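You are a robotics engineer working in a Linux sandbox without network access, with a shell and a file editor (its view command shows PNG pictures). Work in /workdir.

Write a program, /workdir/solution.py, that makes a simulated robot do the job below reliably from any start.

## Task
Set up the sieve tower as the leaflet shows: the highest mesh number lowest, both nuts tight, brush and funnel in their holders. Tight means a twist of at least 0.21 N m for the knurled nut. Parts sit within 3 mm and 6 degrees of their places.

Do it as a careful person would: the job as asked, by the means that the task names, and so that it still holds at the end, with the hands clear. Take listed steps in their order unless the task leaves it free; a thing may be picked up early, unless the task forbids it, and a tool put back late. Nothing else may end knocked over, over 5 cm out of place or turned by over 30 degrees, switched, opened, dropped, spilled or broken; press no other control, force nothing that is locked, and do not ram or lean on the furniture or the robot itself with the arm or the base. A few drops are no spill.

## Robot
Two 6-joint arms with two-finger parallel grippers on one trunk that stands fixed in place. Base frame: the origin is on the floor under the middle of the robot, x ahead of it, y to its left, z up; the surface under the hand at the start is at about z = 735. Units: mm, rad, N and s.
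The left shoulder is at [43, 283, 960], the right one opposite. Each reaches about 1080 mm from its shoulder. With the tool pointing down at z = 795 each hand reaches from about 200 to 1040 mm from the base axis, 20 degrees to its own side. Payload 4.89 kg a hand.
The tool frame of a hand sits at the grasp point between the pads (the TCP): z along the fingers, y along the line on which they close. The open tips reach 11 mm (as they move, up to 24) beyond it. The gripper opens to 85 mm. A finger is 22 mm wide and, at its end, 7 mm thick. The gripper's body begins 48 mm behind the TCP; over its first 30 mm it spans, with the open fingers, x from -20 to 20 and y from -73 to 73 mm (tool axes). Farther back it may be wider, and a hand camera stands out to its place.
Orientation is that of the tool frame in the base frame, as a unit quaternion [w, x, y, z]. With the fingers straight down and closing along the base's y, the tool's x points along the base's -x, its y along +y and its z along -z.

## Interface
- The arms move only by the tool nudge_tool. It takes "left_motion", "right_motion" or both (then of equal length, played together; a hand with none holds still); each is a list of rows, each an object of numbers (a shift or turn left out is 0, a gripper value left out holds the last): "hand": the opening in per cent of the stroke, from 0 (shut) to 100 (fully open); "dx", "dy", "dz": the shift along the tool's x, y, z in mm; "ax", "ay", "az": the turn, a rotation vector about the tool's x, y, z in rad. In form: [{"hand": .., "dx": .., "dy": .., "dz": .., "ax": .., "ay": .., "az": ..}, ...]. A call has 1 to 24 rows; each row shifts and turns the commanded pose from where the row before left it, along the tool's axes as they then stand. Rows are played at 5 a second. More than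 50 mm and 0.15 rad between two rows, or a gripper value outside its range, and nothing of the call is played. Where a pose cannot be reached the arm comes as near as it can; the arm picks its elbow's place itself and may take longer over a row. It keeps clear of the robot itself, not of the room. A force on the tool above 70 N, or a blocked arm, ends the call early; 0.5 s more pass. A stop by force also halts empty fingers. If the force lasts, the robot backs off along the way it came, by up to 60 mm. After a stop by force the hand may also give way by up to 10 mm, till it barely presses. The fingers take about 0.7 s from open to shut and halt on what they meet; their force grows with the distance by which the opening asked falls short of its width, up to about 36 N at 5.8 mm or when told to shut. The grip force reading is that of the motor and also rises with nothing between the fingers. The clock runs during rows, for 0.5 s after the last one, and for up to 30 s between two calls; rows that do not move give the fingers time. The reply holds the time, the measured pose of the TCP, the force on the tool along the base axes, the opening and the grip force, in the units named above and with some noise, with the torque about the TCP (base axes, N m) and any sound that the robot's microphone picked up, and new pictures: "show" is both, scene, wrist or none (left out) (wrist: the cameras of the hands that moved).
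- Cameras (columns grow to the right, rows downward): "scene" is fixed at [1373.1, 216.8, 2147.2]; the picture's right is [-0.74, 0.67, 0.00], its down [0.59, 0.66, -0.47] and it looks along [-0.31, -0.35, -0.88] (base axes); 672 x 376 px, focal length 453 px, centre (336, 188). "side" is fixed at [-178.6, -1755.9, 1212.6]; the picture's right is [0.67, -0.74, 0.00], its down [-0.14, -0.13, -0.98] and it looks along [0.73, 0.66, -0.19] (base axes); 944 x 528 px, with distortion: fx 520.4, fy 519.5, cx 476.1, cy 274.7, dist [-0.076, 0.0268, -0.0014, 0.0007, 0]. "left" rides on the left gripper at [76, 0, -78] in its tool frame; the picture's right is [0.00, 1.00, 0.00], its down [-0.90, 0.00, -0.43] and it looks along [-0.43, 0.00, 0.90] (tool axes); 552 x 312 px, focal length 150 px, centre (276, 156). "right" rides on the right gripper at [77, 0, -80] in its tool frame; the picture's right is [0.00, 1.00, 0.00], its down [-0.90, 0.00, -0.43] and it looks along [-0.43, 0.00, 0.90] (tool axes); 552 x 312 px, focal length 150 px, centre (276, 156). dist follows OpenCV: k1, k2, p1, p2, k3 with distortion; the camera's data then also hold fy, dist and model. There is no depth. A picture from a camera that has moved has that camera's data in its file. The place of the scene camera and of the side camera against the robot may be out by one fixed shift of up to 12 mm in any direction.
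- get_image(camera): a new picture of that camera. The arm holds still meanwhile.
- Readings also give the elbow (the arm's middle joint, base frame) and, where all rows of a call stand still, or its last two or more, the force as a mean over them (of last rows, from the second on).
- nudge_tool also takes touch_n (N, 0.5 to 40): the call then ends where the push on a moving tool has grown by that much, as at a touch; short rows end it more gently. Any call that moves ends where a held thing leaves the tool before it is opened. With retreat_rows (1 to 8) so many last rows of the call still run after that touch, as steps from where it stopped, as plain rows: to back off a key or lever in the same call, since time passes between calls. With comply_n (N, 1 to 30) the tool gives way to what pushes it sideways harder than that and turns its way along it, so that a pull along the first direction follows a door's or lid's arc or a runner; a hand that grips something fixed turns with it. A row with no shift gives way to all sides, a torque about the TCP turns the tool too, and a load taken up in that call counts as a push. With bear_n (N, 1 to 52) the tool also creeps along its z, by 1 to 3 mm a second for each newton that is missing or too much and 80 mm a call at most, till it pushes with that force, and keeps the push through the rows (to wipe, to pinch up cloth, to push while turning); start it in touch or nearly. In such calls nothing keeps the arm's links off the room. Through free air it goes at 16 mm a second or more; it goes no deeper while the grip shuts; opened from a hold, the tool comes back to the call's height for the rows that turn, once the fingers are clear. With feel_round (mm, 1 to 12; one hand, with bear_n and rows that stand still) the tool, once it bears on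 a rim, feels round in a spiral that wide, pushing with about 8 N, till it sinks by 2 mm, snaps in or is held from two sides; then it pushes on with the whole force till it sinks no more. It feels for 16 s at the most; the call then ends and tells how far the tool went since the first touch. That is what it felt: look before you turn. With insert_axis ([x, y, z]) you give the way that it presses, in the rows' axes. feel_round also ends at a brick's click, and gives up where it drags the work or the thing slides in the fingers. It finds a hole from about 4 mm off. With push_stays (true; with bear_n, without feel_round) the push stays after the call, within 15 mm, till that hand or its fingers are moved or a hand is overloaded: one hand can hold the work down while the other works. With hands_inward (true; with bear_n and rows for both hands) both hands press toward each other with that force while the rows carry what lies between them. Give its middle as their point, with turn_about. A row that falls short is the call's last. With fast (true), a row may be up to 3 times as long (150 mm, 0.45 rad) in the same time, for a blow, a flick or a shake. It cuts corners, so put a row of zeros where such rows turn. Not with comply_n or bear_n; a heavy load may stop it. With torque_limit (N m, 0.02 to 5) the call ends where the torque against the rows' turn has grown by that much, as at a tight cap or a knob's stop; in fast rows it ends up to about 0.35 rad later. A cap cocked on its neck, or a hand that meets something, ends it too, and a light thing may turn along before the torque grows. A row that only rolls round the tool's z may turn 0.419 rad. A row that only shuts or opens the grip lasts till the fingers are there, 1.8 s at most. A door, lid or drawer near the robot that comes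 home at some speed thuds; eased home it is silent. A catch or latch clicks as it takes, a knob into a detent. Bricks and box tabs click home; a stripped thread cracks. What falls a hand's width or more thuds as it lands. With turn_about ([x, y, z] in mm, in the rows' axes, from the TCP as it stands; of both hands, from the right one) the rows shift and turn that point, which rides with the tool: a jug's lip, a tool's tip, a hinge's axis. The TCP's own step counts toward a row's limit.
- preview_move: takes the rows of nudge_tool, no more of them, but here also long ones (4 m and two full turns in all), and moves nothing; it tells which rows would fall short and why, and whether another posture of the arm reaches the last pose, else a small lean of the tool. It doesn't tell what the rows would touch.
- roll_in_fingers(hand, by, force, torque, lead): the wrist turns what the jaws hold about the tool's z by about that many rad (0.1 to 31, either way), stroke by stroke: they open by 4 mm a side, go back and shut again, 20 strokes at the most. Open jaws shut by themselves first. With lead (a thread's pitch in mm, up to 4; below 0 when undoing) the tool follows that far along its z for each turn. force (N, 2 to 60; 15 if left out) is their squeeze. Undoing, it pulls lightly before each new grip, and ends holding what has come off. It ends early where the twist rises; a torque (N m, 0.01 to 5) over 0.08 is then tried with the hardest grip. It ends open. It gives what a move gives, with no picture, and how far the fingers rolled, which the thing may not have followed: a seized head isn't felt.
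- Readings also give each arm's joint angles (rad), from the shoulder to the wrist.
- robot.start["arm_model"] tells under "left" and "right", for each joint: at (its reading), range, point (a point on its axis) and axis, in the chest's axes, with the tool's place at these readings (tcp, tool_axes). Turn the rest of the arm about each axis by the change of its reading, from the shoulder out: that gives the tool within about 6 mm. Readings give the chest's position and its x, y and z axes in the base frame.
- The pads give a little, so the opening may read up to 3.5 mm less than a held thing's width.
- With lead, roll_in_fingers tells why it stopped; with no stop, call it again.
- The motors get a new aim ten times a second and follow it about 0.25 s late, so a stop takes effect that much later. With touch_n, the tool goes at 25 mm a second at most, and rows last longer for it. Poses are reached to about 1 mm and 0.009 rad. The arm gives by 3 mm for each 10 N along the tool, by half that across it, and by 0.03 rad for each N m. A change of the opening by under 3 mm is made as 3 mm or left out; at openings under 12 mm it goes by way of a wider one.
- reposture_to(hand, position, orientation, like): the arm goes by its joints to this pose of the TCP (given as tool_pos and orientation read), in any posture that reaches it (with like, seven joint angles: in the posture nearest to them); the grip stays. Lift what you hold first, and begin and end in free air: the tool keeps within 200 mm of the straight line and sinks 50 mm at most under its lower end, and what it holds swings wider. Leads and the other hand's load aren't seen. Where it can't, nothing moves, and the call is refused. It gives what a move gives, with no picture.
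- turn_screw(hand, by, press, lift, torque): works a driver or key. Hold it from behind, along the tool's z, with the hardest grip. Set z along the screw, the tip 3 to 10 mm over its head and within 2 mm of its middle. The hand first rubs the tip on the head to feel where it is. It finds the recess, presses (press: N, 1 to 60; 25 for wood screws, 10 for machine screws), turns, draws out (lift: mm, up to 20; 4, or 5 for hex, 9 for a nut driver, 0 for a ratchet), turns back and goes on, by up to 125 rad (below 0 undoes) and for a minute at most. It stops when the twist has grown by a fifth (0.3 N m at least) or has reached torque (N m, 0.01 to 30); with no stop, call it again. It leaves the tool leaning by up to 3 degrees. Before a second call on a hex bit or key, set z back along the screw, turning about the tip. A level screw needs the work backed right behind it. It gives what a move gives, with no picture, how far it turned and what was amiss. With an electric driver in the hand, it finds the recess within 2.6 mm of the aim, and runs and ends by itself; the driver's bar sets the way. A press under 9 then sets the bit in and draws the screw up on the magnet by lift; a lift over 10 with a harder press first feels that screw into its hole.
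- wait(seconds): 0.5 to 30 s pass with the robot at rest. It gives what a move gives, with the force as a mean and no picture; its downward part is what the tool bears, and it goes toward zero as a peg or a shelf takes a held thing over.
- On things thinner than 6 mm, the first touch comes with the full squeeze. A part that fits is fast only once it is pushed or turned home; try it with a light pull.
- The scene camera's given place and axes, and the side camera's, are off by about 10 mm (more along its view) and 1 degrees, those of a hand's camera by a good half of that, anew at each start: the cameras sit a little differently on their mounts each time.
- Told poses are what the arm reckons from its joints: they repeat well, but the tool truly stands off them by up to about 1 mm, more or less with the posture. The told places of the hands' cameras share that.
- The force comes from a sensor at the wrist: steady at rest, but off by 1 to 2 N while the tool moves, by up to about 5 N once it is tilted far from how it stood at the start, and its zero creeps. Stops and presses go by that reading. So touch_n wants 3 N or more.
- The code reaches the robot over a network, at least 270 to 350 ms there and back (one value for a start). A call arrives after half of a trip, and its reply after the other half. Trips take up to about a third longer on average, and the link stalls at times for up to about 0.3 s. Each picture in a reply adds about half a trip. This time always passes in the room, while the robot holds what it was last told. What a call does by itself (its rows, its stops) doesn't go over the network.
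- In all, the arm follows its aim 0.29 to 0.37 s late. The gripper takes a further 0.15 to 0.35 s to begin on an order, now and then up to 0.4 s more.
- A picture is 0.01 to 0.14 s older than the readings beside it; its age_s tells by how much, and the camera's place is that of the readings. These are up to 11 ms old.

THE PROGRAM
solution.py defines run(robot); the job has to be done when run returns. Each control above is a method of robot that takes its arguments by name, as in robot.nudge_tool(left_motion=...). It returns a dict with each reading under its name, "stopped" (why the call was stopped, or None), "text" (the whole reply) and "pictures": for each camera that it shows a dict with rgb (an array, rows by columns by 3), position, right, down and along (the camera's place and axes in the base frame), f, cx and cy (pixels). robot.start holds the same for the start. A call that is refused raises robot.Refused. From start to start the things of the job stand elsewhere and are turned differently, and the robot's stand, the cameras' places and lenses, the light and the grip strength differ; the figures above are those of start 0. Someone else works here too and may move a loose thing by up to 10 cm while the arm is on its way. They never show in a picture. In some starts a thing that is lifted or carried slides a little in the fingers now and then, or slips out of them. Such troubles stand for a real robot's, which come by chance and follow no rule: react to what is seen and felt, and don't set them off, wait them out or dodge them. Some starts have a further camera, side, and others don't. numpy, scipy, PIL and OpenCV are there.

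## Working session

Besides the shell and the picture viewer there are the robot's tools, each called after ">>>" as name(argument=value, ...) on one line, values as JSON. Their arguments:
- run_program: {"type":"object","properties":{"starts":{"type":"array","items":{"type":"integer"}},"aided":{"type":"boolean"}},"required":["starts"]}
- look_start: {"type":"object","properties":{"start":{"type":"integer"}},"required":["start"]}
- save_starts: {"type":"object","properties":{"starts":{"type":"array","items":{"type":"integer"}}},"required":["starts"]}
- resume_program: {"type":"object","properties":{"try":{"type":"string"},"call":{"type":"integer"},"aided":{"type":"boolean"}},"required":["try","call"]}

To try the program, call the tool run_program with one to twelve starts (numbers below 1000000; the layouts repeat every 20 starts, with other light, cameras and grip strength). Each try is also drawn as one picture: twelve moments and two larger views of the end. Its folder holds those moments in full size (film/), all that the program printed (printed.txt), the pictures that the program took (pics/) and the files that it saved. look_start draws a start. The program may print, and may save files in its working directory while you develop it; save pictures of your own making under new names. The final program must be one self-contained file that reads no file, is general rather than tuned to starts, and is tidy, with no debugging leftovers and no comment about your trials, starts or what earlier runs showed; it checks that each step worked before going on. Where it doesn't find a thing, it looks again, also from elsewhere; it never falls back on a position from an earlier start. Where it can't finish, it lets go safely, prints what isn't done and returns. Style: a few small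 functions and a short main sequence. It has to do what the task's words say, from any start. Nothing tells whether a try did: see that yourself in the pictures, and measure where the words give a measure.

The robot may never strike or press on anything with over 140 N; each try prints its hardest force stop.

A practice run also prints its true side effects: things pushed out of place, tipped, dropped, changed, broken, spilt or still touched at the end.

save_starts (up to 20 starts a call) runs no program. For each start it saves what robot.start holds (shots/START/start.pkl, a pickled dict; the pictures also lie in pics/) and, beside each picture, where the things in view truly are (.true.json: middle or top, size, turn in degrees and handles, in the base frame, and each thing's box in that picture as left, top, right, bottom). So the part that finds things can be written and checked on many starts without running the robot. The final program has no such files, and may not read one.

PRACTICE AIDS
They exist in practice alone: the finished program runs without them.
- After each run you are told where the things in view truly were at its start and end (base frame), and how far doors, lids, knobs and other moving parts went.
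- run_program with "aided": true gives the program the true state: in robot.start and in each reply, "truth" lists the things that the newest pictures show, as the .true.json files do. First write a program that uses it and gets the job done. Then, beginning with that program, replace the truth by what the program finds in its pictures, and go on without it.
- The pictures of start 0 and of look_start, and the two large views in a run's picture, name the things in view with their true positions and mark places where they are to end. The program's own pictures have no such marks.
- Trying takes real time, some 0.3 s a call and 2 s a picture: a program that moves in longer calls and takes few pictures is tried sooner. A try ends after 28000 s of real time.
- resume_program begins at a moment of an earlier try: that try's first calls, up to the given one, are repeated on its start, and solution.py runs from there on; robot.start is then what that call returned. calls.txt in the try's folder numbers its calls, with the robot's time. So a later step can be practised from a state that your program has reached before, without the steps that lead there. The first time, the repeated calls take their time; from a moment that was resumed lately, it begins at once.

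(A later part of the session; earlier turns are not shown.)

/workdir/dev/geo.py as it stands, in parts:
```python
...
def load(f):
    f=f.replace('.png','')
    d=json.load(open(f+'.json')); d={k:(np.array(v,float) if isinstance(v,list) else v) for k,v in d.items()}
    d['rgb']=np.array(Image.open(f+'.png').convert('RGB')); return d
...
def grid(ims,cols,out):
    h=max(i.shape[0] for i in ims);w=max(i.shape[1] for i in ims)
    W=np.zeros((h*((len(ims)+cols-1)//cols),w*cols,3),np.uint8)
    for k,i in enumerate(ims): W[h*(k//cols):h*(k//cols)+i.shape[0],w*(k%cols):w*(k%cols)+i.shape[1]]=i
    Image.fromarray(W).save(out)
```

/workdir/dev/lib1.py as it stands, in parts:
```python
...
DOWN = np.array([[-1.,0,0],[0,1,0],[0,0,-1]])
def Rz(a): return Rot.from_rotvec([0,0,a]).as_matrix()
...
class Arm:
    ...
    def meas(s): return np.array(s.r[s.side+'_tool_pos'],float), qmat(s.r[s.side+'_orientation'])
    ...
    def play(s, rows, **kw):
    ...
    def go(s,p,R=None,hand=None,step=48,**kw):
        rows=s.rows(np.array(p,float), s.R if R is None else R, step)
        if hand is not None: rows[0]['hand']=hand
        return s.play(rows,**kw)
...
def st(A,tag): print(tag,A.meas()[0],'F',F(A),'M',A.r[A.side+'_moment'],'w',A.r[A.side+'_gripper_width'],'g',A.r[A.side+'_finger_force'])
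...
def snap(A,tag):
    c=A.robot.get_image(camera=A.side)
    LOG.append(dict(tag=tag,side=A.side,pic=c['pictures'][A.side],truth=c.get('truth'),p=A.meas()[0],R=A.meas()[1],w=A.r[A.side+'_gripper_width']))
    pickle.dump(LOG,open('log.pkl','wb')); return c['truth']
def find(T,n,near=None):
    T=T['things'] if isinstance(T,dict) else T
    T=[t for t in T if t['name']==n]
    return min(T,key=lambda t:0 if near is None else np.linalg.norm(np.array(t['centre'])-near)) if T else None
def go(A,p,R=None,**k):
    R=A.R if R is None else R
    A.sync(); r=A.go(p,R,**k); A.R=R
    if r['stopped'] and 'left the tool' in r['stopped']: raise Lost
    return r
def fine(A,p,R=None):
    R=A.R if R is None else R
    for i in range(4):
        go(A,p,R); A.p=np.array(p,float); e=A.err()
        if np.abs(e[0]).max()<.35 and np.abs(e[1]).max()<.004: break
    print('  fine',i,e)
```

```bash
cd /workdir; cat dev/geo.py dev/ef.py dev/fitgeo.py dev/fitparts.py; cat dev/crop.py dev/crops.py dev/mont.py
```

```text
import numpy as np, json
from PIL import Image
def load(f):
    f=f.replace('.png','')
    d=json.load(open(f+'.json')); d={k:(np.array(v,float) if isinstance(v,list) else v) for k,v in d.items()}
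    d['rgb']=np.array(Image.open(f+'.png').convert('RGB')); return d
def ray(c,u,v):
    d=c['along']+c['right']*(u-c['cx'])/c['f']+c['down']*(v-c['cy'])/c['f']; return d/np.linalg.norm(d)
def tri(obs):
    A=np.zeros((3,3));b=np.zeros(3)
    for c,u,v in obs:
        d=ray(c,u,v);M=np.eye(3)-np.outer(d,d);A+=M;b+=M@c['position']
    return np.linalg.solve(A,b)
def onz(c,u,v,z):
    d=ray(c,u,v); return c['position']+d*(z-c['position'][2])/d[2]
def proj(c,P):
    d=np.asarray(P,float)-c['position']; z=d@c['along']
    return np.stack([c['cx']+c['f']*(d@c['right'])/z,c['cy']+c['f']*(d@c['down'])/z],-1)
import cv2,pickle
def ortho(c,x0,x1,y0,y1,z,s=2):
    X,Y=np.meshgrid(np.arange(x1,x0,-1/s),np.arange(y1,y0,-1/s),indexing='ij')
    uv=proj(c,np.stack([X,Y,np.full_like(X,z)],-1)).astype(np.float32)
    return cv2.remap(c['rgb'],uv[...,0]-.5,uv[...,1]-.5,cv2.INTER_CUBIC)
def grid(ims,cols,out):
    h=max(i.shape[0] for i in ims);w=max(i.shape[1] for i in ims)
    W=np.zeros((h*((len(ims)+cols-1)//cols),w*cols,3),np.uint8)
    for k,i in enumerate(ims): W[h*(k//cols):h*(k//cols)+i.shape[0],w*(k%cols):w*(k%cols)+i.shape[1]]=i
    Image.fromarray(W).save(out)
import numpy as np, cv2, pickle
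from scipy.spatial.transform import Rotation as Rot
from scipy.optimize import least_squares
from PIL import Image
np.set_printoptions(precision=3,suppress=True,linewidth=170)
def rotm(v): return cv2.Rodrigues(np.asarray(v,float))[0]
class View:
    def __init__(s,pic):
        s.rgb=pic['rgb']; s.f=pic['f']; s.c=np.array([pic['cx'],pic['cy']])-.5
        s.R0=Rot.from_matrix(np.stack([pic['right'],pic['down'],pic['along']],1)).as_matrix(); s.p0=np.array(pic['position'],float)
        s.img=cv2.GaussianBlur(cv2.cvtColor(s.rgb.astype(np.float32)/255,cv2.COLOR_RGB2Lab),(0,0),.6)
        s.set(np.zeros(6))
    def set(s,k):
        s.p=s.p0+s.R0@k[:3]; s.R=s.R0@rotm(k[3:6]/150)
    def proj(s,P):
        d=(P-s.p)@s.R; return s.c+s.f*d[...,:2]/np.maximum(d[...,2:],1)
    def onz(s,uv,z):
        d=np.concatenate([(np.asarray(uv,float)-s.c)/s.f,np.ones(np.shape(uv)[:-1]+(1,))],-1)@s.R.T
        return s.p+d*((z-s.p[2])/d[...,2:])
FING=np.zeros((312,552),np.uint8)
cv2.fillPoly(FING,[np.array([(0,270),(75,222),(135,212),(175,172),(222,172),(222,222),(205,268),(347,268),(330,222),(330,172),(377,172),(417,212),(477,222),(552,270),(552,312),(0,312)])],1)
def seek(v,P,T,k,mask=FING):
    uv=v.proj(P); t=v.proj(P+T*.1)-uv; t/=np.linalg.norm(t,axis=1,keepdims=True)+1e-9; n=t[:,::-1]*[1,-1]
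    o=np.arange(-k-.5,k+.6,.5)
    S=(uv[:,None,None]+o[None,:,None,None]*n[:,None,None]+np.array([-1,0,1.])[None,None,:,None]*t[:,None,None]).astype(np.float32)
    I=cv2.remap(v.img,S.reshape(len(P),-1,2),None,cv2.INTER_CUBIC,borderMode=cv2.BORDER_REPLICATE).reshape(len(P),len(o),3,3).mean(2)
    g=np.linalg.norm(I[:,2:]-I[:,:-2],axis=2); o=o[1:-1]
    pk=np.zeros_like(g); pk[:,1:-1]=g[:,1:-1]*((g[:,1:-1]>=g[:,:-2])&(g[:,1:-1]>=g[:,2:]))
    j=np.clip((pk*np.exp(-.5*(o/(k*.6))**2)).argmax(1),1,len(o)-2); i=np.arange(len(P))
    a,b,c=g[i,j-1],g[i,j],g[i,j+1]
    off=o[j]+.5*np.clip((a-c)/(2*(a-2*b+c)-1e-9),-.5,.5)
    ui=np.round(uv).astype(int); ok=(ui[:,0]>2)&(ui[:,0]<549)&(ui[:,1]>2)&(ui[:,1]<309)
    ok[ok]&=mask[ui[ok,1],ui[ok,0]]==0
    w=ok*np.minimum(pk[i,j]/6,1)*(pk[i,j]>1)
    return uv+off[:,None]*n,n,w
def line(a,b,n):
    a,b=np.array(a,float),np.array(b,float); t=(np.arange(n)+.5)/n
    return a+t[:,None]*(b-a),np.tile((b-a)/np.linalg.norm(b-a),(n,1))
def circ(c,r,n):
    a=np.arange(n)*2*np.pi/n; e=np.stack([np.cos(a),np.sin(a),0*a],1)
    return np.array(c)+r*e,np.stack([-e[:,1],e[:,0],0*a],1),e
def box(eye,x0,x1,y0,y1,z0,z1,sp=6,tops=True):
    out=[]; C=[(x0,y0),(x1,y0),(x1,y1),(x0,y1)]
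    for i in range(4):
        a,b=np.array(C[i]),np.array(C[(i+1)%4]); nrm=np.array([[0,-1],[1,0],[0,1],[-1,0]][i]); n=sp[i%2]
        vis=(eye[:2]-a)@nrm>0
        P,T=line([*a,z1],[*b,z1],n); out.append((P,T,np.full(n,tops or not vis)))
        P,T=line([*a,z0],[*b,z0],n); out.append((P,T,np.full(n,vis and z0!=z1)))
    return out
def cyl(eye,x,y,r,z0,z1,hole=None,n=32,ns=6,top=True,bot=True):
    out=[]
    for z,sg,on in((z1,1,top),(z0,-1,bot)):
        P,T,e=circ([x,y,z],r,n); face=sg*(eye[2]-z)>0
        out.append((P,T,(face|(((eye-P)*e).sum(1)>0))&on))
        if hole: P,T,e=circ([x,y,z],hole,n//2); out.append((P,T,np.full(n//2,face and on)))
    d=eye[:2]-[x,y]; D=np.linalg.norm(d); a=np.arctan2(d[1],d[0]); b=np.arccos(min(r/D,1))
    for q in(a+b,a-b):
        c=[x+r*np.cos(q),y+r*np.sin(q)]; P,T=line([*c,z0],[*c,z1],ns); out.append((P,T,np.full(ns,D>r*1.3)))
    return out
def cat(L): return [np.concatenate(x) for x in zip(*L)]
def draw(v,P,s=4,bx=None,Q=None):
    im=cv2.resize(v.rgb,None,fx=s,fy=s,interpolation=cv2.INTER_CUBIC); uv=v.proj(P)
    for u in (uv+.5)*s:
        if np.abs(u).max()<1e4: cv2.circle(im,(int(u[0]),int(u[1])),1,(0,255,0),-1)
    if bx is not None:
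        m=(uv.min(0)+uv.max(0))/2; a=np.clip(((m-bx/2)*s).astype(int),0,None); im=im[a[1]:a[1]+bx*s,a[0]:a[0]+bx*s]
    return im
import sys; sys.path.insert(0,'dev')
from ef import *
from geo import grid
G0=dict(px0=-78,px1=46,py=100,pz=763,ro=34,ri=30,rz=768,rod=70,colz=911,colh=8,colr=8,top=950,hx=-56,hy=66,hr0=11,hr1=9.5,hi0=7,hi1=4.5,hz=793,lx0=-70.5,lx1=-49,ly=42.5,mx0=-201,mx1=119,my=400,mc=0,rx=0)
N=list(G0)
def model(eye,g,stage):
    L=box(eye,g['px0'],g['px1'],-g['py'],g['py'],747,g['pz'],(12,20))
    L+=box(eye,g['mx0'],g['mx1'],g['mc']-g['my'],g['mc']+g['my'],735,747,(16,40),tops=False)
    if stage>0:
        L+=cyl(eye,0,0,g['ro'],g['pz'],g['rz'],g['ri'],ns=1,bot=False)
        L+=box(eye,g['lx0'],g['lx1'],-g['ly'],g['ly'],g['pz'],g['pz'],(4,10))
    if stage>1:
        for s,r,i in((1,'hr0','hi0'),(-1,'hr1','hi1')):
            L+=cyl(eye,g['hx'],s*g['hy'],g[r],g['pz'],g['hz'],g[i],n=16,ns=3,bot=False)
            L+=cyl(eye,g['rx'],s*g['rod'],g['colr'],g['colz']-g['colh'],g['colz'],n=16,ns=1)
            L+=cyl(eye,g['rx'],s*g['rod'],4,g['colz']+12,g['top'],n=8,ns=6,bot=False)
    return cat(L)
def world(q,P): return P@rotm([0,0,q[2]/200]).T+[q[0],q[1],q[3]]
def local(q,p): return (p-[q[0],q[1],q[3]])@rotm([0,0,q[2]/200])
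sets=[]
for s in (0,7,11,13,14,16):
    D=pickle.load(open(f'data/a{s}.pkl','rb'))
    for h in('left','right'):
        V=[View(l['pic']) for l in D['log'] if l['side']==h and l['tag'] in('base',)]
        sets.append(dict(s=s,h=h,V=V,x=np.array([0,0,0,0,0,0,*(D['B'][:2]+[-8,1.5]),0,0.]),B=D['B']))
def resid(S,x,g,stage,obs):
    r=[]
    for v,(m,e,n,w,eye) in zip(S['V'],obs):
        v.set(x[:6]); P=model(eye,g,stage)[0][m]
        r.append(((v.proj(world(x[6:],P))-e)*n).sum(1))
    return np.concatenate(r)
g=dict(G0)
for it,(k,stage,free) in enumerate([(8,0,0),(8,0,0),(6,0,0),(5,0,0),(4,0,0),(3,0,0),(3,0,1),(2,1,1),(2,2,1),(2,2,1),(2,2,1),(2.5,2,1),(2,2,1),(2,2,1),(1.5,2,1),(1.5,2,1)]):
    H=np.zeros((len(sets)*10+len(N),)*2); b=np.zeros(len(H)); rms=[]
    for si,S in enumerate(sets):
        obs=[];x=S['x']
        for v in S['V']:
            v.set(x[:6]); eye=local(x[6:],v.p); P,T,m=model(eye,g,stage)
            e,n,w=seek(v,world(x[6:],P[m]),T[m],k); obs.append((m,e,n,w,eye))
        r=resid(S,x,g,stage,obs); w=np.concatenate([o[3] for o in obs])/(1+(r/(k*.25))**2)**1.5
        J=[(resid(S,x+np.eye(10)[i]*.01,g,stage,obs)-r)/.01 for i in range(10)]
        J+=[(resid(S,x,{**g,n:g[n]+.01},stage,obs)-r)/.01 if free else r*0 for n in N]
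        J=np.array(J).T; ix=np.r_[si*10:si*10+10,len(sets)*10:len(H)]
        H[np.ix_(ix,ix)]+=J.T@(J*w[:,None]); b[ix]+=J.T@(r*w); rms.append(np.sqrt((w*r*r).sum()/w.sum()))
        H[si*10+9,si*10+9]+=10; b[si*10+9]+=10*x[9]
    d=-np.linalg.solve(H+np.eye(len(H))*.05,b)
    for si,S in enumerate(sets): S['x']=S['x']+d[si*10:si*10+10]
    for i,n in enumerate(N): g[n]+=d[len(sets)*10+i]
    print(k,np.round(rms,2))
print({k:round(float(v),2) for k,v in g.items()})
for S in sets: print(S['s'],S['h'],S['x']-np.r_[np.zeros(6),S['B'][:2],0,0])
pickle.dump({(S['s'],S['h']):S['x'] for S in sets},open('data/cal.pkl','wb'))
ims=[]
for S,i in((sets[1],6),(sets[1],5),(sets[7],1),(sets[7],7)):
    v=S['V'][i];x=S['x'];v.set(x[:6]);P,T,m=model(local(x[6:],v.p),g,2); P=P[m];P=P[(np.abs(P[:,1])<110)&(P[:,0]>-100)&(P[:,0]<60)]
    ims.append(draw(v,world(x[6:],P),4,200))
grid(ims,2,'v/a.png')
import sys; sys.path.insert(0,'dev')
from ef import *
from geo import grid
cal=pickle.load(open('data/cal.pkl','rb'))
M={'sieve':(dict(r=29.5,i=27,h=20,s=5),lambda e,g:cyl(e,0,0,g['r'],g['s'],g['h'],g['i'],n=48,ns=1)),
'pan':(dict(r=29.5,i=27,h=25),lambda e,g:cyl(e,0,0,g['r'],0,g['h'],g['i'],n=48,ns=1)),
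'lid':(dict(r=29.5,s=5,t=11,k=13,h=23),lambda e,g:cyl(e,0,0,g['r'],g['s'],g['t'],n=48,ns=1)+cyl(e,0,0,g['k'],g['t'],g['h'],n=24,ns=1)),
'nut':(dict(r=14,i=4,h=13),lambda e,g:cyl(e,0,0,g['r'],0,g['h'],g['i'],n=32,ns=1)),
'buffer':(dict(r=11,i=5,h=12),lambda e,g:cyl(e,0,0,g['r'],0,g['h'],g['i'],n=32,ns=1)),
'funnel':(dict(r=21.5,i=20,h=66,s=56),lambda e,g:cyl(e,0,0,g['r'],g['s'],g['h'],g['i'],n=32,ns=1))}
for key,(g,fn) in M.items():
    items=[]
    for s in (0,7,11,13,14,16):
        D=pickle.load(open(f'data/a{s}.pkl','rb'))
        for t in D['truth']:
            if not t['name'].endswith(key) or t['tilt'] or t['foot_top_z'][0]!=747: continue
            c=np.array(t['centre'],float); V=[]
            for l in D['log']:
                if l['tag']==t['name'] and np.linalg.norm(l['p'][:2]-c[:2])<30:
                    v=View(l['pic']); v.set(cal[s,l['side']][:6]); V.append(v)
            if V: items.append(dict(V=V,c=c,x=np.array([c[0],c[1],747.]),s=s))
    N=list(g)
    for k in (3,3,2,2,1.5,1.5,1.5):
        H=np.zeros((len(items)*2+len(N),)*2);b=np.zeros(len(H))
        for ii,I in enumerate(items):
            for v in I['V']:
                eye=v.p-I['x'];P,T,m=cat(fn(eye,g)); e,n,w=seek(v,P[m]+I['x'],T[m],k)
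                f=lambda x,g:((v.proj(cat(fn(eye,g))[0][m]+x)-e)*n).sum(1)
                r=f(I['x'],g);w=w/(1+(r/(k*.3))**2)
                J=np.array([(f(I['x']+np.eye(3)[i]*.01,g)-r)/.01 for i in range(2)]+[(f(I['x'],{**g,q:g[q]+.01})-r)/.01 for q in N]).T
                ix=np.r_[ii*2:ii*2+2,len(items)*2:len(H)];H[np.ix_(ix,ix)]+=J.T@(J*w[:,None]);b[ix]+=J.T@(r*w)
        d=-np.linalg.solve(H+np.eye(len(H))*.1,b)
        for ii,I in enumerate(items): I['x'][:2]+=d[ii*2:ii*2+2]
        for i,q in enumerate(N): g[q]+=d[len(items)*2+i]
    E=np.array([I['x'][:2]-I['c'][:2] for I in items])
    print(key,{k:round(float(v),1) for k,v in g.items()},E.mean(0),E.std(0),len(E))
import sys
from PIL import Image, ImageDraw
# usage: out cols scale  file:x0,y0,x1,y1 ... (unrotated pixel coords, with ticks)
out,cols,s=sys.argv[1],int(sys.argv[2]),int(sys.argv[3]); ims=[]
for a in sys.argv[4:]:
    f,b=a.split(':'); b=[int(x) for x in b.split(',')]
    im=Image.open(f).convert('RGB').crop(b); im=im.resize((im.width*s,im.height*s),Image.BICUBIC); d=ImageDraw.Draw(im)
    for x in range((b[0]//10+1)*10,b[2],10): d.line([((x-b[0])*s,0),((x-b[0])*s,5)],fill='cyan'); d.text(((x-b[0])*s-8,6),str(x),fill='cyan')
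    for y in range((b[1]//10+1)*10,b[3],10): d.line([(0,(y-b[1])*s),(5,(y-b[1])*s)],fill='cyan'); d.text((6,(y-b[1])*s-5),str(y),fill='cyan')
    ims.append(im)
w=max(i.width for i in ims);h=max(i.height for i in ims)
W=Image.new('RGB',(w*cols,h*((len(ims)+cols-1)//cols)))
for k,i in enumerate(ims): W.paste(i,(w*(k%cols),h*(k//cols)))
W.save(out)
import sys; sys.path.insert(0,'dev')
from ef import *
from geo import grid
cal=pickle.load(open('data/cal.pkl','rb')); ims=[]
names=sys.argv[1].split(','); sz=int(sys.argv[2]); sc=int(sys.argv[3]); cols=int(sys.argv[4]); step=int(sys.argv[5])
for s in (0,7,11,13,14,16):
    D=pickle.load(open(f'data/a{s}.pkl','rb'))
    for l in D['log'][::step]:
        if not any(n in l['tag'] for n in names): continue
        v=View(l['pic']); v.set(cal[s,l['side']][:6])
        t=min((t for t in D['truth'] if t['name']==l['tag']),key=lambda t:np.linalg.norm(np.array(t['centre'])[:2]-l['p'][:2]))
        uv=v.proj(np.array(t['centre'],float))
        im=cv2.getRectSubPix(v.rgb,(sz,sz),tuple(map(float,uv))); im=cv2.resize(im,None,fx=sc,fy=sc,interpolation=cv2.INTER_CUBIC)[::-1,::-1].copy()
        cv2.putText(im,f"{s} t{t['tilt']}",(2,12),0,.45,(0,255,255)); ims.append(im)
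grid(ims,cols,'v/a.png')
import sys
from PIL import Image
out,cols,scale,rot=sys.argv[1],int(sys.argv[2]),float(sys.argv[3]),int(sys.argv[4])
ims=[Image.open(f).convert('RGB') for f in sys.argv[5:]]
ims=[i.rotate(rot,expand=True).resize((int((i.height if rot%180 else i.width)*scale),int((i.width if rot%180 else i.height)*scale)),Image.LANCZOS) for i in ims]
w=max(i.width for i in ims);h=max(i.height for i in ims)
W=Image.new('RGB',(w*cols,h*((len(ims)+cols-1)//cols)))
for k,i in enumerate(ims): W.paste(i,(w*(k%cols),h*(k//cols)))
W.save(out)
```

```bash
cd /workdir; ls shots/4 shots/4/pics runs/010_start4 runs/010_start4/pics | head -80; cat shots/4/pics/000_scene.true.json | head -c 5000; tail -15 runs/010_start4/calls.txt | cut -c1-250; ls start0/pics
```

```text
runs/010_start4:
calls.txt
film
film.png
log.pkl
pics
printed.txt
solution.py

runs/010_start4/pics:
232_right.json
232_right.png
240_right.json
240_right.png
243_right.json
243_right.png

shots/4:
pics
start.pkl

shots/4/pics:
000_left.json
000_left.png
000_left.true.json
000_right.json
000_right.png
000_right.true.json
000_scene.json
000_scene.png
000_scene.true.json
000_side.json
000_side.png
000_side.true.json
{"time_s": 0.0, "things": [{"name": "catch pan", "centre": [399.0, 215.0, 759.0], "size": [59.0, 59.0, 25.0], "yaw": -78.0, "tilt": 0, "foot_top_z": [747.0, 772.0], "box": [127, 160, 141, 170]}, {"name": "purple sieve", "centre": [476.0, 300.0, 757.0], "size": [59.0, 59.0, 20.0], "yaw": -76.0, "tilt": 0, "foot_top_z": [747.0, 767.0], "box": [136, 151, 149, 159]}, {"name": "blue sieve", "centre": [580.0, 349.0, 757.0], "size": [59.0, 59.0, 20.0], "yaw": -17.0, "tilt": 0, "foot_top_z": [747.0, 767.0], "box": [152, 142, 165, 150]}, {"name": "teal sieve", "centre": [380.0, 300.0, 757.0], "size": [59.0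, 59.0, 20.0], "yaw": -85.0, "tilt": 0, "foot_top_z": [747.0, 767.0], "box": [116, 156, 130, 165]}, {"name": "green sieve", "centre": [476.0, 392.0, 757.0], "size": [59.0, 59.0, 20.0], "yaw": -76.0, "tilt": 0, "foot_top_z": [747.0, 767.0], "box": [128, 145, 141, 153]}, {"name": "yellow sieve", "centre": [386.0, 379.0, 757.0], "size": [59.0, 59.0, 20.0], "yaw": 5.0, "tilt": 0, "foot_top_z": [747.0, 767.0], "box": [111, 151, 125, 160]}, {"name": "orange sieve", "centre": [572.0, 208.0, 757.0], "size": [59.0, 59.0, 20.0], "yaw": -85.0, "tilt": 0, "foot_top_z": [747.0, 767.0], "box": [163, 150, 176, 159]}, {"name": "red sieve", "centre": [372.0, 120.0, 757.0], "size": [59.0, 59.0, 20.0], "yaw": -80.0, "tilt": 0, "foot_top_z": [747.0, 767.0], "box": [129, 169, 144, 179]}, {"name": "sieve lid", "centre": [326.0, -53.0, 758.0], "size": [59.0, 59.0, 23.0], "yaw": -67.0, "tilt": 0, "foot_top_z": [747.0, 770.0], "box": [135, 188, 151, 197]}, {"name": "clamp bar", "centre": [456.0, -145.0, 752.0], "size": [172.0, 24.0, 10.0], "yaw": -162.0, "tilt": 0, "foot_top_z": [747.0, 757.0], "box": [165, 180, 199, 201]}, {"name": "rubber buffer", "centre": [379.0, -295.0, 753.0], "size": [22.0, 22.0, 12.0], "yaw": 13.0, "tilt": 0, "foot_top_z": [747.0, 759.0]}, {"name": "rubber buffer", "centre": [582.0, -168.0, 753.0], "size": [22.0, 22.0, 12.0], "yaw": 59.0, "tilt": 0, "foot_top_z": [747.0, 759.0]}, {"name": "sieve brush", "centre": [530.0, -257.0, 795.0], "size": [16.0, 16.0, 96.0], "yaw": -90.0, "tilt": 0, "foot_top_z": [747.0, 843.0], "box": [207, 173, 213, 191]}, {"name": "powder funnel", "centre": [603.0, -102.0, 780.0], "size": [44.0, 42.0, 66.0], "yaw": -90.0, "tilt": 0, "foot_top_z": [747.0, 813.0], "box": [201, 161, 212, 171]}, {"name": "knurled nut", "centre": [557.0, -302.0, 753.0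], "size": [28.0, 28.0, 13.0], "yaw": 133.0, "tilt": 0, "foot_top_z": [747.0, 760.0], "box": [219, 192, 227, 198]}, {"name": "knurled nut", "centre": [365.0, -230.0, 753.0], "size": [28.0, 28.0, 13.0], "yaw": 0.0, "tilt": 0, "foot_top_z": [747.0, 760.0], "box": [167, 202, 175, 209]}]}194 417.7 s nudge_tool
195 418.8 s nudge_tool
196 421.5 s nudge_tool
197 422.7 s nudge_tool
198 423.0 s get_image
199 424.9 s nudge_tool
200 427.6 s nudge_tool
201 428.8 s nudge_tool
202 429.9 s nudge_tool
203 431.0 s nudge_tool
204 432.2 s nudge_tool
205 432.5 s get_image
206 434.5 s nudge_tool
207 438.4 s nudge_tool
208 438.8 s get_image
000_left.json
000_left.png
000_right.json
000_right.png
000_scene.json
000_scene.png
000_side.json
000_side.png
```

View /workdir/start0/pics/000_scene.png

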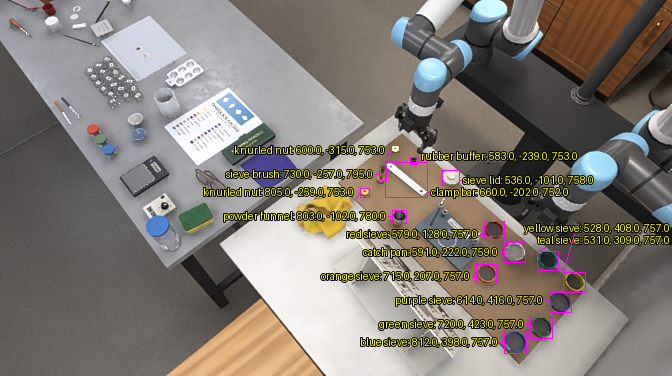

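```bash
cd /workdir; cat runs/010_start4/printed.txt | tail -30; ls runs/009_start4; tail -40 runs/009_start4/printed.txt | cut -c1-260
```

```text
(0, 0, 0) [-0.1  0.4 -0.1] (array([-0.1,  0.4, -0.1]), array([ 0.002, -0.004,  0.   ]))
(0, 0, 0) [-0.1  0.4 -0.1] (array([-0.1,  0.4, -0.1]), array([ 0.002, -0.004,  0.   ]))
(0.3, 0, 0) [-0.4  0.4 -0.1] (array([-0.4,  0.4, -0.1]), array([ 0.002, -0.004,  0.   ]))
(0.3, 0, 0) [ 0.1 -0.4 -0.3] (array([ 0.1, -0.4, -0.3]), array([ 0.002, -0.004,  0.   ]))
(0.3, 0, 0) [-0.2 -0.4 -0.3] (array([-0.2, -0.4, -0.3]), array([ 0.002, -0.004,  0.   ]))
(-0.3, 0, 0) [ 0.1 -0.4 -0.3] (array([ 0.1, -0.4, -0.3]), array([ 0.002, -0.004,  0.   ]))
(-0.3, 0, 0) [ 0.4 -0.4 -0.3] (array([ 0.4, -0.4, -0.3]), array([ 0.002, -0.004,  0.   ]))
(0, 0.5, 0) [-0.3 -0.1 -0.4] (array([-0.2, -0.1, -0.4]), array([ 0.002, -0.004,  0.   ]))
(0, 0.5, 0) [ 0.2  0.  -0.2] (array([ 0.2,  0. , -0.2]), array([ 0.002, -0.004,  0.   ]))
(0, -0.5, 0) [ 0.2  0.5 -0.2] (array([-0.4, -0.2, -0.4]), array([ 0.002, -0.004,  0.   ]))
(0, 0, 1) [-0.6 -0.3 -0.2] (array([-0.5, -0.3, -0.3]), array([ 0.002, -0.004,  0.   ]))
(0, 0, -1) [-0.4 -0.3 -0.2] (array([-0.4, -0.3, -0.2]), array([ 0.002, -0.004,  0.   ]))
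(10, 0, 0) [ 0.  -0.1 -0.2] (array([ 0. , -0.1, -0.3]), array([ 0.002, -0.004,  0.   ]))
(-10, 0, 0) [ 0.4 -0.3 -0.1] (array([ 0.3, -0.2, -0.1]), array([ 0.002, -0.004,  0.   ]))
(0, 10, 0) [-0.6  0.1 -0.4] (array([-0.5,  0. , -0.4]), array([ 0.002, -0.004,  0.   ]))
(0, -10, 0) [-0.2 -0.1 -0.2] (array([-0.2, -0.2, -0.2]), array([ 0.002, -0.004,  0.   ]))
  fine 3 (array([-0.2,  0.2,  0.2]), array([-0.0036, -0.0026, -0.001 ]))
bar [ 455.8 -144.7  773.1] F [-0.3, 0.0, 0.0] M [0.03, -0.09, -0.01] w 23.9 g 34.3
  fine 3 (array([-0.2,  0.6,  0.3]), array([ 0.0028, -0.    ,  0.    ]))
{'name': 'clamp bar', 'centre': [525.0, 49.0, 960.0], 'size': [172.0, 24.0, 10.0], 'yaw': -90.0, 'tilt': 0, 'foot_top_z': [955.0, 965.0]}
STOP stopped in row 5 (right hand): the force on the tool changed by as much as was asked; the commanded pose now lies on the row's line, as far along as the tool got
down [525.8  48.4 976.8] F [0.2, -0.2, -1.1] M [0.05, 0.03, -0.03] w 23.9 g 35.2
STOP stopped in row 16 (right hand): the force on the tool changed by as much as was asked; the commanded pose now lies on the row's line, as far along as the tool got
down [526.2  48.4 952.9] F [-0.6, -0.3, -0.2] M [-0.08, -0.1, -0.01] w 23.9 g 35.5
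{'name': 'clamp bar', 'centre': [526.0, 49.0, 932.0], 'size': [172.0, 24.0, 10.0], 'yaw': -90.0, 'tilt': 0, 'foot_top_z': [927.0, 937.0]}
calls.txt
film
film.png
log.pkl
pics
printed.txt
solution.py
 touch [527.8  47.7 826.2] F [-0.4, 0.0, 0.4] w 57.3 g 31.8
STOP stopped in row 2 (left hand): it sank and bears again, or is held from two sides; the commanded pose is now the measured one
 feel [521.7  47.8 824.8] F [-0.1, 0.2, 0.1] w 57.3 g 31.3
['clock: 144.6', "left joints allow a turn about the tool's z of: [2.618, -3.316]", 'the left tool went since the first touch: [-4.8, 0.3, 0.5]', 'stopped in row 2 (left hand): it sank and bears again, or is held from two sides; the commanded pose is now the m
   [526.0, 47.0, 809.0] 0 [799.0, 819.0]
green sieve grip [476.7 391.  772.4] F [-0.4, 0.1, 0.4] w 58.9 g 34.7
  over [ -0.4   1.3 -15.6] 0
STOP stopped in row 9 (left hand): the force on the tool changed by as much as was asked; the commanded pose now lies on the row's line, as far along as the tool got
 touch [529.6  46.8 844.3] F [-0.4, 0.5, 0.4] w 58.9 g 35.1
 feel [531.2  45.1 841.1] F [-2.1, 3.3, 7.6] w 58.9 g 34.7
['clock: 188.9', "left joints allow a turn about the tool's z of: [2.618, -3.316]", 'the left tool went since the first touch: [0.7, -1.8, -2.8]']
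   [530.0, 46.0, 826.0] 6 [812.0, 840.0]
yellow sieve grip [391.6 379.8 770.2] F [-0.1, 1.1, 0.1] w 58.0 g 34.3
  over [ -1.2   1.8 -13.3] 0
STOP stopped in row 11 (left hand): the force on the tool changed by as much as was asked; the commanded pose now lies on the row's line, as far along as the tool got
 touch [528.2  46.1 855.5] F [-1.1, 0.9, -0.7] w 58.0 g 34.3
 feel [530.1  47.3 852.5] F [-3.2, 2.8, 7.7] w 58.0 g 35.3
['clock: 235.2', "left joints allow a turn about the tool's z of: [2.618, -3.316]", 'the left tool went since the first touch: [2.2, 1.2, -0.3]']
   [529.0, 49.0, 839.0] 0 [829.0, 849.0]
orange sieve grip [574.9 206.8 769.4] F [-0.1, 1.4, 0.6] w 58.4 g 34.3
  over [ -0.8   2.4 -12.4] 0
STOP stopped in row 10 (left hand): the force on the tool changed by as much as was asked; the commanded pose now lies on the row's line, as far along as the tool got
 touch [528.9  47.4 867.3] F [-0.8, 0.4, 1.1] w 58.4 g 34.6
 feel [531.4  47.8 867.3] F [-1.5, 2.4, 5.8] w 58.4 g 34.7
['clock: 278.3', "left joints allow a turn about the tool's z of: [2.618, -3.316]", 'the left tool went since the first touch: [2.2, 0.3, 0.1]']
   [529.0, 50.0, 854.0] 0 [844.0, 864.0]
red sieve grip [370.  116.5 770.6] F [-0.5, 0.8, 0.2] w 58.9 g 34.3
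  over [ -0.4   1.7 -13.9] 0
STOP stopped in row 11 (left hand): the force on the tool changed by as much as was asked; the commanded pose now lies on the row's line, as far along as the tool got
 touch [528.9  47.3 882.5] F [-0.4, 0.8, 1.7] w 58.9 g 34.7
 feel [529.   44.9 880.7] F [-0.1, 0.9, 5.4] w 58.4 g 34.0
['clock: 319.7', "left joints allow a turn about the tool's z of: [2.618, -3.316]", 'the left tool went since the first touch: [0.1, -2.4, -1.9]']
   [528.0, 46.0, 869.0] 0 [859.0, 879.0]
sieve lid grip [326.9 -52.2 784.2] F [-0.2, -0.4, 2.5] w 26.0 g 34.9
  over [ -0.4   0.1 -25.9] 0
STOP stopped in row 10 (right hand): the force on the tool changed by as much as was asked; the commanded pose now lies on the row's line, as far along as the tool got
 touch [528.8  48.  910.4] F [0.0, 0.1, 0.1] w 26.0 g 34.5
 feel [529.6  44.9 910.5] F [1.3, 1.0, 7.1] w 26.0 g 34.4
['clock: 364.0', "right joints allow a turn about the tool's z of: [3.142, -2.793]", 'the right tool went since the first touch: [0.6, -3.3, 0.1]']
   [529.0, 45.0, 885.0] 0 [873.0, 896.0]
```

View /workdir/runs/010_start4/film.png

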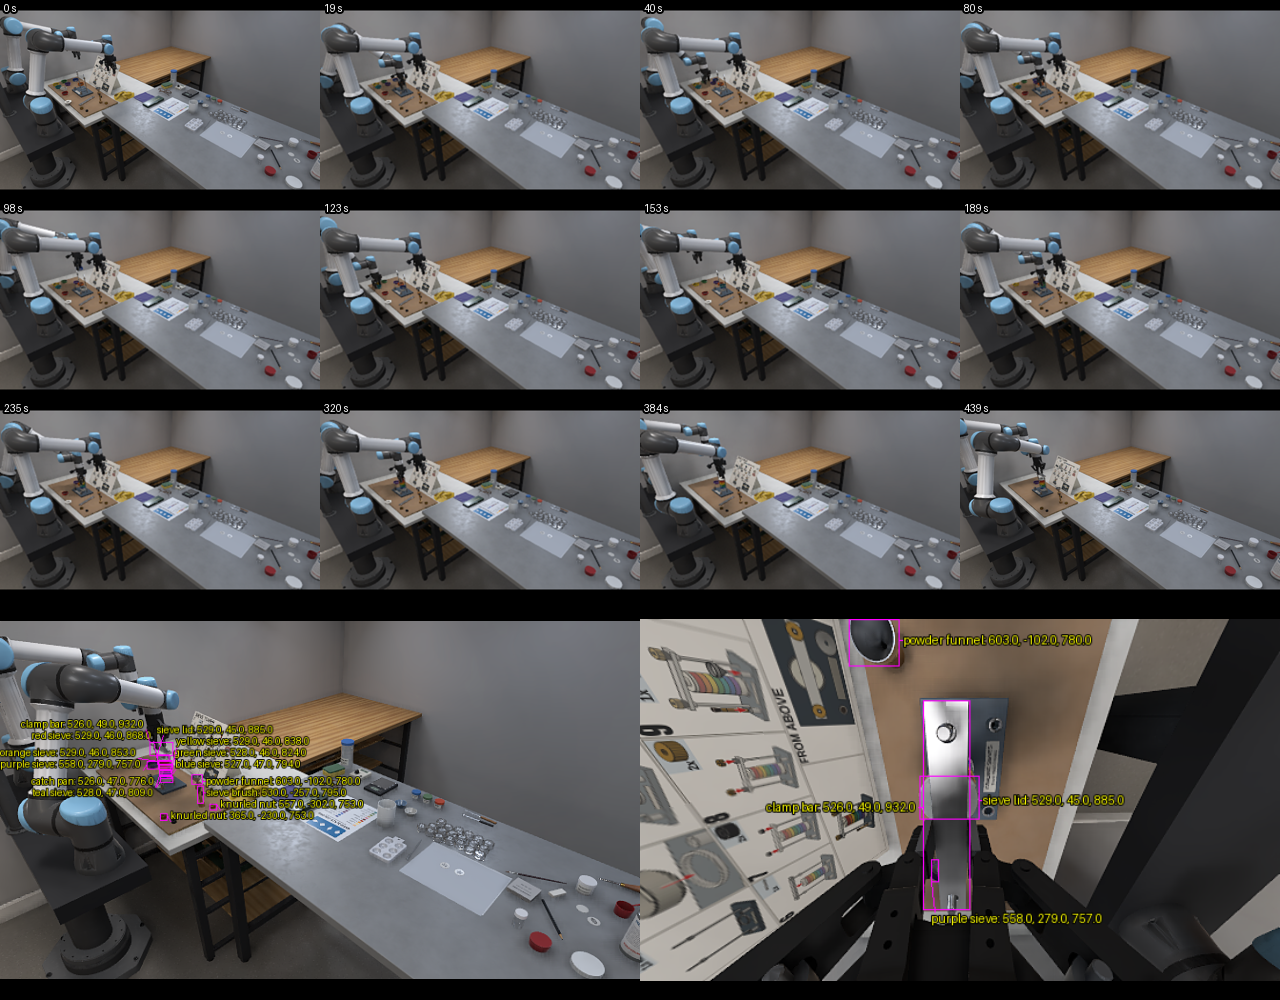

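```bash
cd /workdir; cat > dev/e11.py <<'EOF'
def run(robot):
    robot.start.update(robot.wait(seconds=.5))
    R=Arm(robot,'right'); B=np.array([526,47.6,0]); Rt=Rz(np.pi/2)@DOWN; R.R=Rt
    st(R,'start')
    for i in range(3):
        p=R.meas()[0]; go(R,[p[0],p[1],932],step=2,touch_n=8); st(R,'down'); t=find(snap(R,'bar down'),'clamp bar'); print(t)
        if t['foot_top_z'][0]<915: break
    R.play([{'hand':45},{}]); st(R,'open'); print(find(snap(R,'bar down'),'clamp bar'))
    go(R,B+[0,0,1020]); T=snap(R,'after'); print(find(T,'clamp bar'))
    for k,(xy,sy) in enumerate((((379,-295),-1),((582,-168),1))):
        go(R,[*xy,1000],DOWN); go(R,[*xy,830],DOWN,hand=50); t=find(snap(R,'buffer'),'rubber buffer',[*xy,753]); print(t)
        c=np.array(t['centre'][:2]+[773.]); fine(R,c); R.play([{'hand':20}]); st(R,'buf'); R.play([{'hand':0}]); st(R,'buf')
        go(R,c+[0,0,30]); print(find(snap(R,'buffer held'),'rubber buffer',c))
        go(R,c+[0,0,230]); P=B+[0,70*sy,0]; go(R,P+[0,0,1000]); fine(R,P+[0,0,982]); print(P,find(snap(R,'buffer over'),'rubber buffer',P+[0,0,970]))
        for i in range(2):
            r=go(R,P+[0,0,948],step=2,touch_n=4); st(R,'down')
            if not r['stopped']: break
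        print(find(snap(R,'buffer down'),'rubber buffer',P+[0,0,930]))
        R.play([{'hand':45},{}]); go(R,P+[0,0,1000]);print(find(snap(R,'buffer left'),'rubber buffer',P+[0,0,930]))
EOF
cat dev/lib1.py dev/e11.py > solution.py
```

```text
(no output)
```

>>> resume_program(try="runs/010_start4", call=208, aided=true)

```text
start 4: the program ran to its end; ended at 522 s after 59 calls; force stops 1, the hardest at 95 N; side effects: none; picture: runs/011_start4/film.png
truly, at the start (base frame, mm): catch pan middle [399.0, 215.0, 759.0], turned -78.0 degrees; purple sieve middle [476.0, 300.0, 757.0], turned -76.0 degrees; blue sieve middle [580.0, 349.0, 757.0], turned -17.0 degrees; teal sieve middle [380.0, 300.0, 757.0], turned -85.0 degrees; green sieve middle [476.0, 392.0, 757.0], turned -76.0 degrees; yellow sieve middle [386.0, 379.0, 757.0], turned 5.0 degrees; orange sieve middle [572.0, 208.0, 757.0], turned -85.0 degrees; red sieve middle [372.0, 120.0, 757.0], turned -80.0 degrees; sieve lid middle [326.0, -53.0, 758.0], turned -67.0 degrees; clamp bar middle [456.0, -145.0, 752.0], turned -162.0 degrees; rubber buffer middle [379.0, -295.0, 753.0], turned 13.0 degrees; rubber buffer middle [582.0, -168.0, 753.0], turned 59.0 degrees; sieve brush middle [530.0, -257.0, 795.0], turned -90.0 degrees; powder funnel middle [603.0, -102.0, 780.0], turned -90.0 degrees; knurled nut middle [557.0, -302.0, 753.0], turned 133.0 degrees; knurled nut middle [365.0, -230.0, 753.0], turned 0.0 degrees
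truly, at the end (base frame, mm): catch pan middle [527.0, 48.0, 776.0], turned -56.0 degrees; purple sieve middle [558.0, 279.0, 757.0], turned -74.0 degrees; blue sieve middle [527.0, 47.0, 794.0], turned -6.0 degrees; teal sieve middle [528.0, 47.0, 809.0], turned -80.0 degrees; green sieve middle [528.0, 46.0, 824.0], turned -67.0 degrees; yellow sieve middle [529.0, 46.0, 838.0], turned 5.0 degrees; orange sieve middle [529.0, 46.0, 853.0], turned -85.0 degrees; red sieve middle [529.0, 46.0, 868.0], turned -80.0 degrees; sieve lid middle [529.0, 45.0, 885.0], turned -68.0 degrees; clamp bar middle [526.0, 49.0, 932.0], turned -90.0 degrees; rubber buffer middle [527.0, -22.0, 943.0], turned 22.0 degrees; rubber buffer middle [526.0, 118.0, 943.0], turned 68.0 degrees; sieve brush middle [530.0, -257.0, 795.0], turned -90.0 degrees; powder funnel middle [603.0, -102.0, 780.0], turned -98.0 degrees; knurled nut middle [557.0, -302.0, 753.0], turned 133.0 degrees; knurled nut middle [365.0, -230.0, 753.0], turned 0.0 degrees
oot_top_z': [959.0, 972.0]}
STOP stopped in row 8 (right hand): the force on the tool changed by as much as was asked; the commanded pose now lies on the row's line, as far along as the tool got
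down [526.2 -22.  972. ] F [0.7, 0.0, -0.5] M [0.04, 0.08, -0.03] w 19.6 g 35.2
STOP stopped in row 9 (right hand): the force on the tool changed by as much as was asked; the commanded pose now lies on the row's line, as far along as the tool got
down [526.  -22.1 961.4] F [-0.3, 0.2, 0.1] M [-0.03, -0.07, -0.01] w 20.5 g 34.9
{'name': 'rubber buffer', 'centre': [527.0, -22.0, 945.0], 'size': [22.0, 22.0, 12.0], 'yaw': 22.0, 'tilt': 1, 'foot_top_z': [938.0, 951.0]}
{'name': 'rubber buffer', 'centre': [527.0, -22.0, 943.0], 'size': [22.0, 22.0, 12.0], 'yaw': 22.0, 'tilt': 0, 'foot_top_z': [937.0, 949.0]}
{'name': 'rubber buffer', 'centre': [582.0, -168.0, 753.0], 'size': [22.0, 22.0, 12.0], 'yaw': 59.0, 'tilt': 0, 'foot_top_z': [747.0, 759.0]}
STOP stopped in row 1 (right hand): the force on the tool passed its limit at 95 N (the readings are from after the stop); the commanded pose is now the measured one
  fine 3 (array([-0.2, -4. ,  7.1]), array([ 0.006, -0.008, -0.004]))
buf [ 581.9 -168.5  774.6] F [-0.2, -0.6, 1.9] M [0.21, -0.02, -0.02] w 19.1 g 7.5
buf [ 581.8 -168.7  774.6] F [-0.3, -1.1, 3.0] M [0.15, 0.01, -0.03] w 16.8 g 29.5
{'name': 'rubber buffer', 'centre': [582.0, -168.0, 780.0], 'size': [22.0, 22.0, 12.0], 'yaw': 68.0, 'tilt': 1, 'foot_top_z': [774.0, 786.0]}
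  fine 3 (array([-0.4,  0.8, -0.5]), array([-0.006,  0.004,  0.   ]))
[526.  117.6   0. ] {'name': 'rubber buffer', 'centre': [526.0, 118.0, 960.0], 'size': [22.0, 22.0, 12.0], 'yaw': 68.0, 'tilt': 0, 'foot_top_z': [954.0, 966.0]}
STOP stopped in row 8 (right hand): the force on the tool changed by as much as was asked; the commanded pose now lies on the row's line, as far along as the tool got
down [525.7 117.9 970.3] F [0.0, -0.1, -0.4] M [0.03, 0.0, -0.03] w 20.0 g 34.8
STOP stopped in row 6 (right hand): the force on the tool changed by as much as was asked; the commanded pose now lies on the row's line, as far along as the tool got
down [525.7 117.8 964.6] F [0.0, -0.3, 0.4] M [0.06, -0.02, -0.01] w 20.5 g 34.8
{'name': 'rubber buffer', 'centre': [526.0, 118.0, 943.0], 'size': [22.0, 22.0, 12.0], 'yaw': 68.0, 'tilt': 0, 'foot_top_z': [937.0, 949.0]}
{'name': 'rubber buffer', 'centre': [526.0, 118.0, 943.0], 'size': [22.0, 22.0, 12.0], 'yaw': 68.0, 'tilt': 0, 'foot_top_z': [937.0, 949.0]}
```

```bash
cd /workdir; head -22 runs/011_start4/printed.txt | cut -c1-250; cat > dev/showlog.py <<'EOF'
import sys,pickle; sys.path.insert(0,'dev')
from geo import grid
import cv2
L=pickle.load(open(sys.argv[1]+'/log.pkl','rb')); x0,y0,x1,y1=map(int,sys.argv[2].split(',')); s=float(sys.argv[3]); cols=int(sys.argv[4]); ims=[]
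sel=[int(a) for a in sys.argv[5:]] or range(len(L))
for i in sel:
    l=L[i]; im=cv2.resize(l['pic']['rgb'][y0:y1,x0:x1],None,fx=s,fy=s,interpolation=cv2.INTER_CUBIC); cv2.putText(im,f"{i} {l['tag']}",(2,14),0,.5,(0,255,255)); ims.append(im)
grid(ims,cols,'v/a.png')
EOF
python dev/showlog.py runs/011_start4 196,60,356,240 2 5
```

```text
start [526.1  48.3 953.2] F [-0.3, -0.1, -0.5] M [0.03, -0.03, -0.01] w 23.9 g 35.2
STOP stopped in row 4 (right hand): the force on the tool changed by as much as was asked; the commanded pose now lies on the row's line, as far along as the tool got
down [526.1  48.3 953.2] F [-0.3, -0.2, -0.3] M [0.09, -0.05, -0.02] w 23.9 g 34.7
{'name': 'clamp bar', 'centre': [526.0, 49.0, 932.0], 'size': [172.0, 24.0, 10.0], 'yaw': -90.0, 'tilt': 0, 'foot_top_z': [927.0, 937.0]}
STOP stopped in row 4 (right hand): the force on the tool changed by as much as was asked; the commanded pose now lies on the row's line, as far along as the tool got
down [526.1  48.2 953.2] F [-0.5, 0.0, -1.2] M [0.0, -0.06, -0.02] w 23.9 g 34.7
{'name': 'clamp bar', 'centre': [526.0, 49.0, 932.0], 'size': [172.0, 24.0, 10.0], 'yaw': -90.0, 'tilt': 0, 'foot_top_z': [927.0, 937.0]}
STOP stopped in row 4 (right hand): the force on the tool changed by as much as was asked; the commanded pose now lies on the row's line, as far along as the tool got
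down [526.1  48.2 953.2] F [-0.7, -0.1, -0.3] M [0.04, -0.05, 0.0] w 23.9 g 34.6
{'name': 'clamp bar', 'centre': [526.0, 49.0, 932.0], 'size': [172.0, 24.0, 10.0], 'yaw': -90.0, 'tilt': 0, 'foot_top_z': [927.0, 937.0]}
open [526.2  48.3 953.2] F [-0.5, 0.0, -0.5] M [0.01, -0.08, -0.03] w 38.4 g 0.2
{'name': 'clamp bar', 'centre': [526.0, 49.0, 932.0], 'size': [172.0, 24.0, 10.0], 'yaw': -90.0, 'tilt': 0, 'foot_top_z': [927.0, 937.0]}
{'name': 'clamp bar', 'centre': [526.0, 49.0, 932.0], 'size': [172.0, 24.0, 10.0], 'yaw': -90.0, 'tilt': 0, 'foot_top_z': [927.0, 937.0]}
{'name': 'rubber buffer', 'centre': [379.0, -295.0, 753.0], 'size': [22.0, 22.0, 12.0], 'yaw': 13.0, 'tilt': 0, 'foot_top_z': [747.0, 759.0]}
  fine 3 (array([ 0. , -0.3, -0.4]), array([-0.002,  0.006,  0.   ]))
buf [ 379.  -295.3  772.6] F [0.3, -0.2, 0.1] M [0.02, 0.04, -0.02] w 19.1 g 7.5
buf [ 379.  -295.3  772.7] F [0.4, 0.0, -0.3] M [0.0, 0.06, -0.02] w 16.8 g 31.1
{'name': 'rubber buffer', 'centre': [379.0, -295.0, 784.0], 'size': [22.0, 22.0, 12.0], 'yaw': 23.0, 'tilt': 0, 'foot_top_z': [777.0, 790.0]}
  fine 3 (array([-0.3,  0.5,  0.4]), array([0.008, 0.002, 0.006]))
[526.  -22.4   0. ] {'name': 'rubber buffer', 'centre': [527.0, -22.0, 965.0], 'size': [22.0, 22.0, 12.0], 'yaw': 23.0, 'tilt': 0, 'foot_top_z': [959.0, 972.0]}
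STOP stopped in row 8 (right hand): the force on the tool changed by as much as was asked; the commanded pose now lies on the row's line, as far along as the tool got
down [526.2 -22.  972. ] F [0.7, 0.0, -0.5] M [0.04, 0.08, -0.03] w 19.6 g 35.2
```

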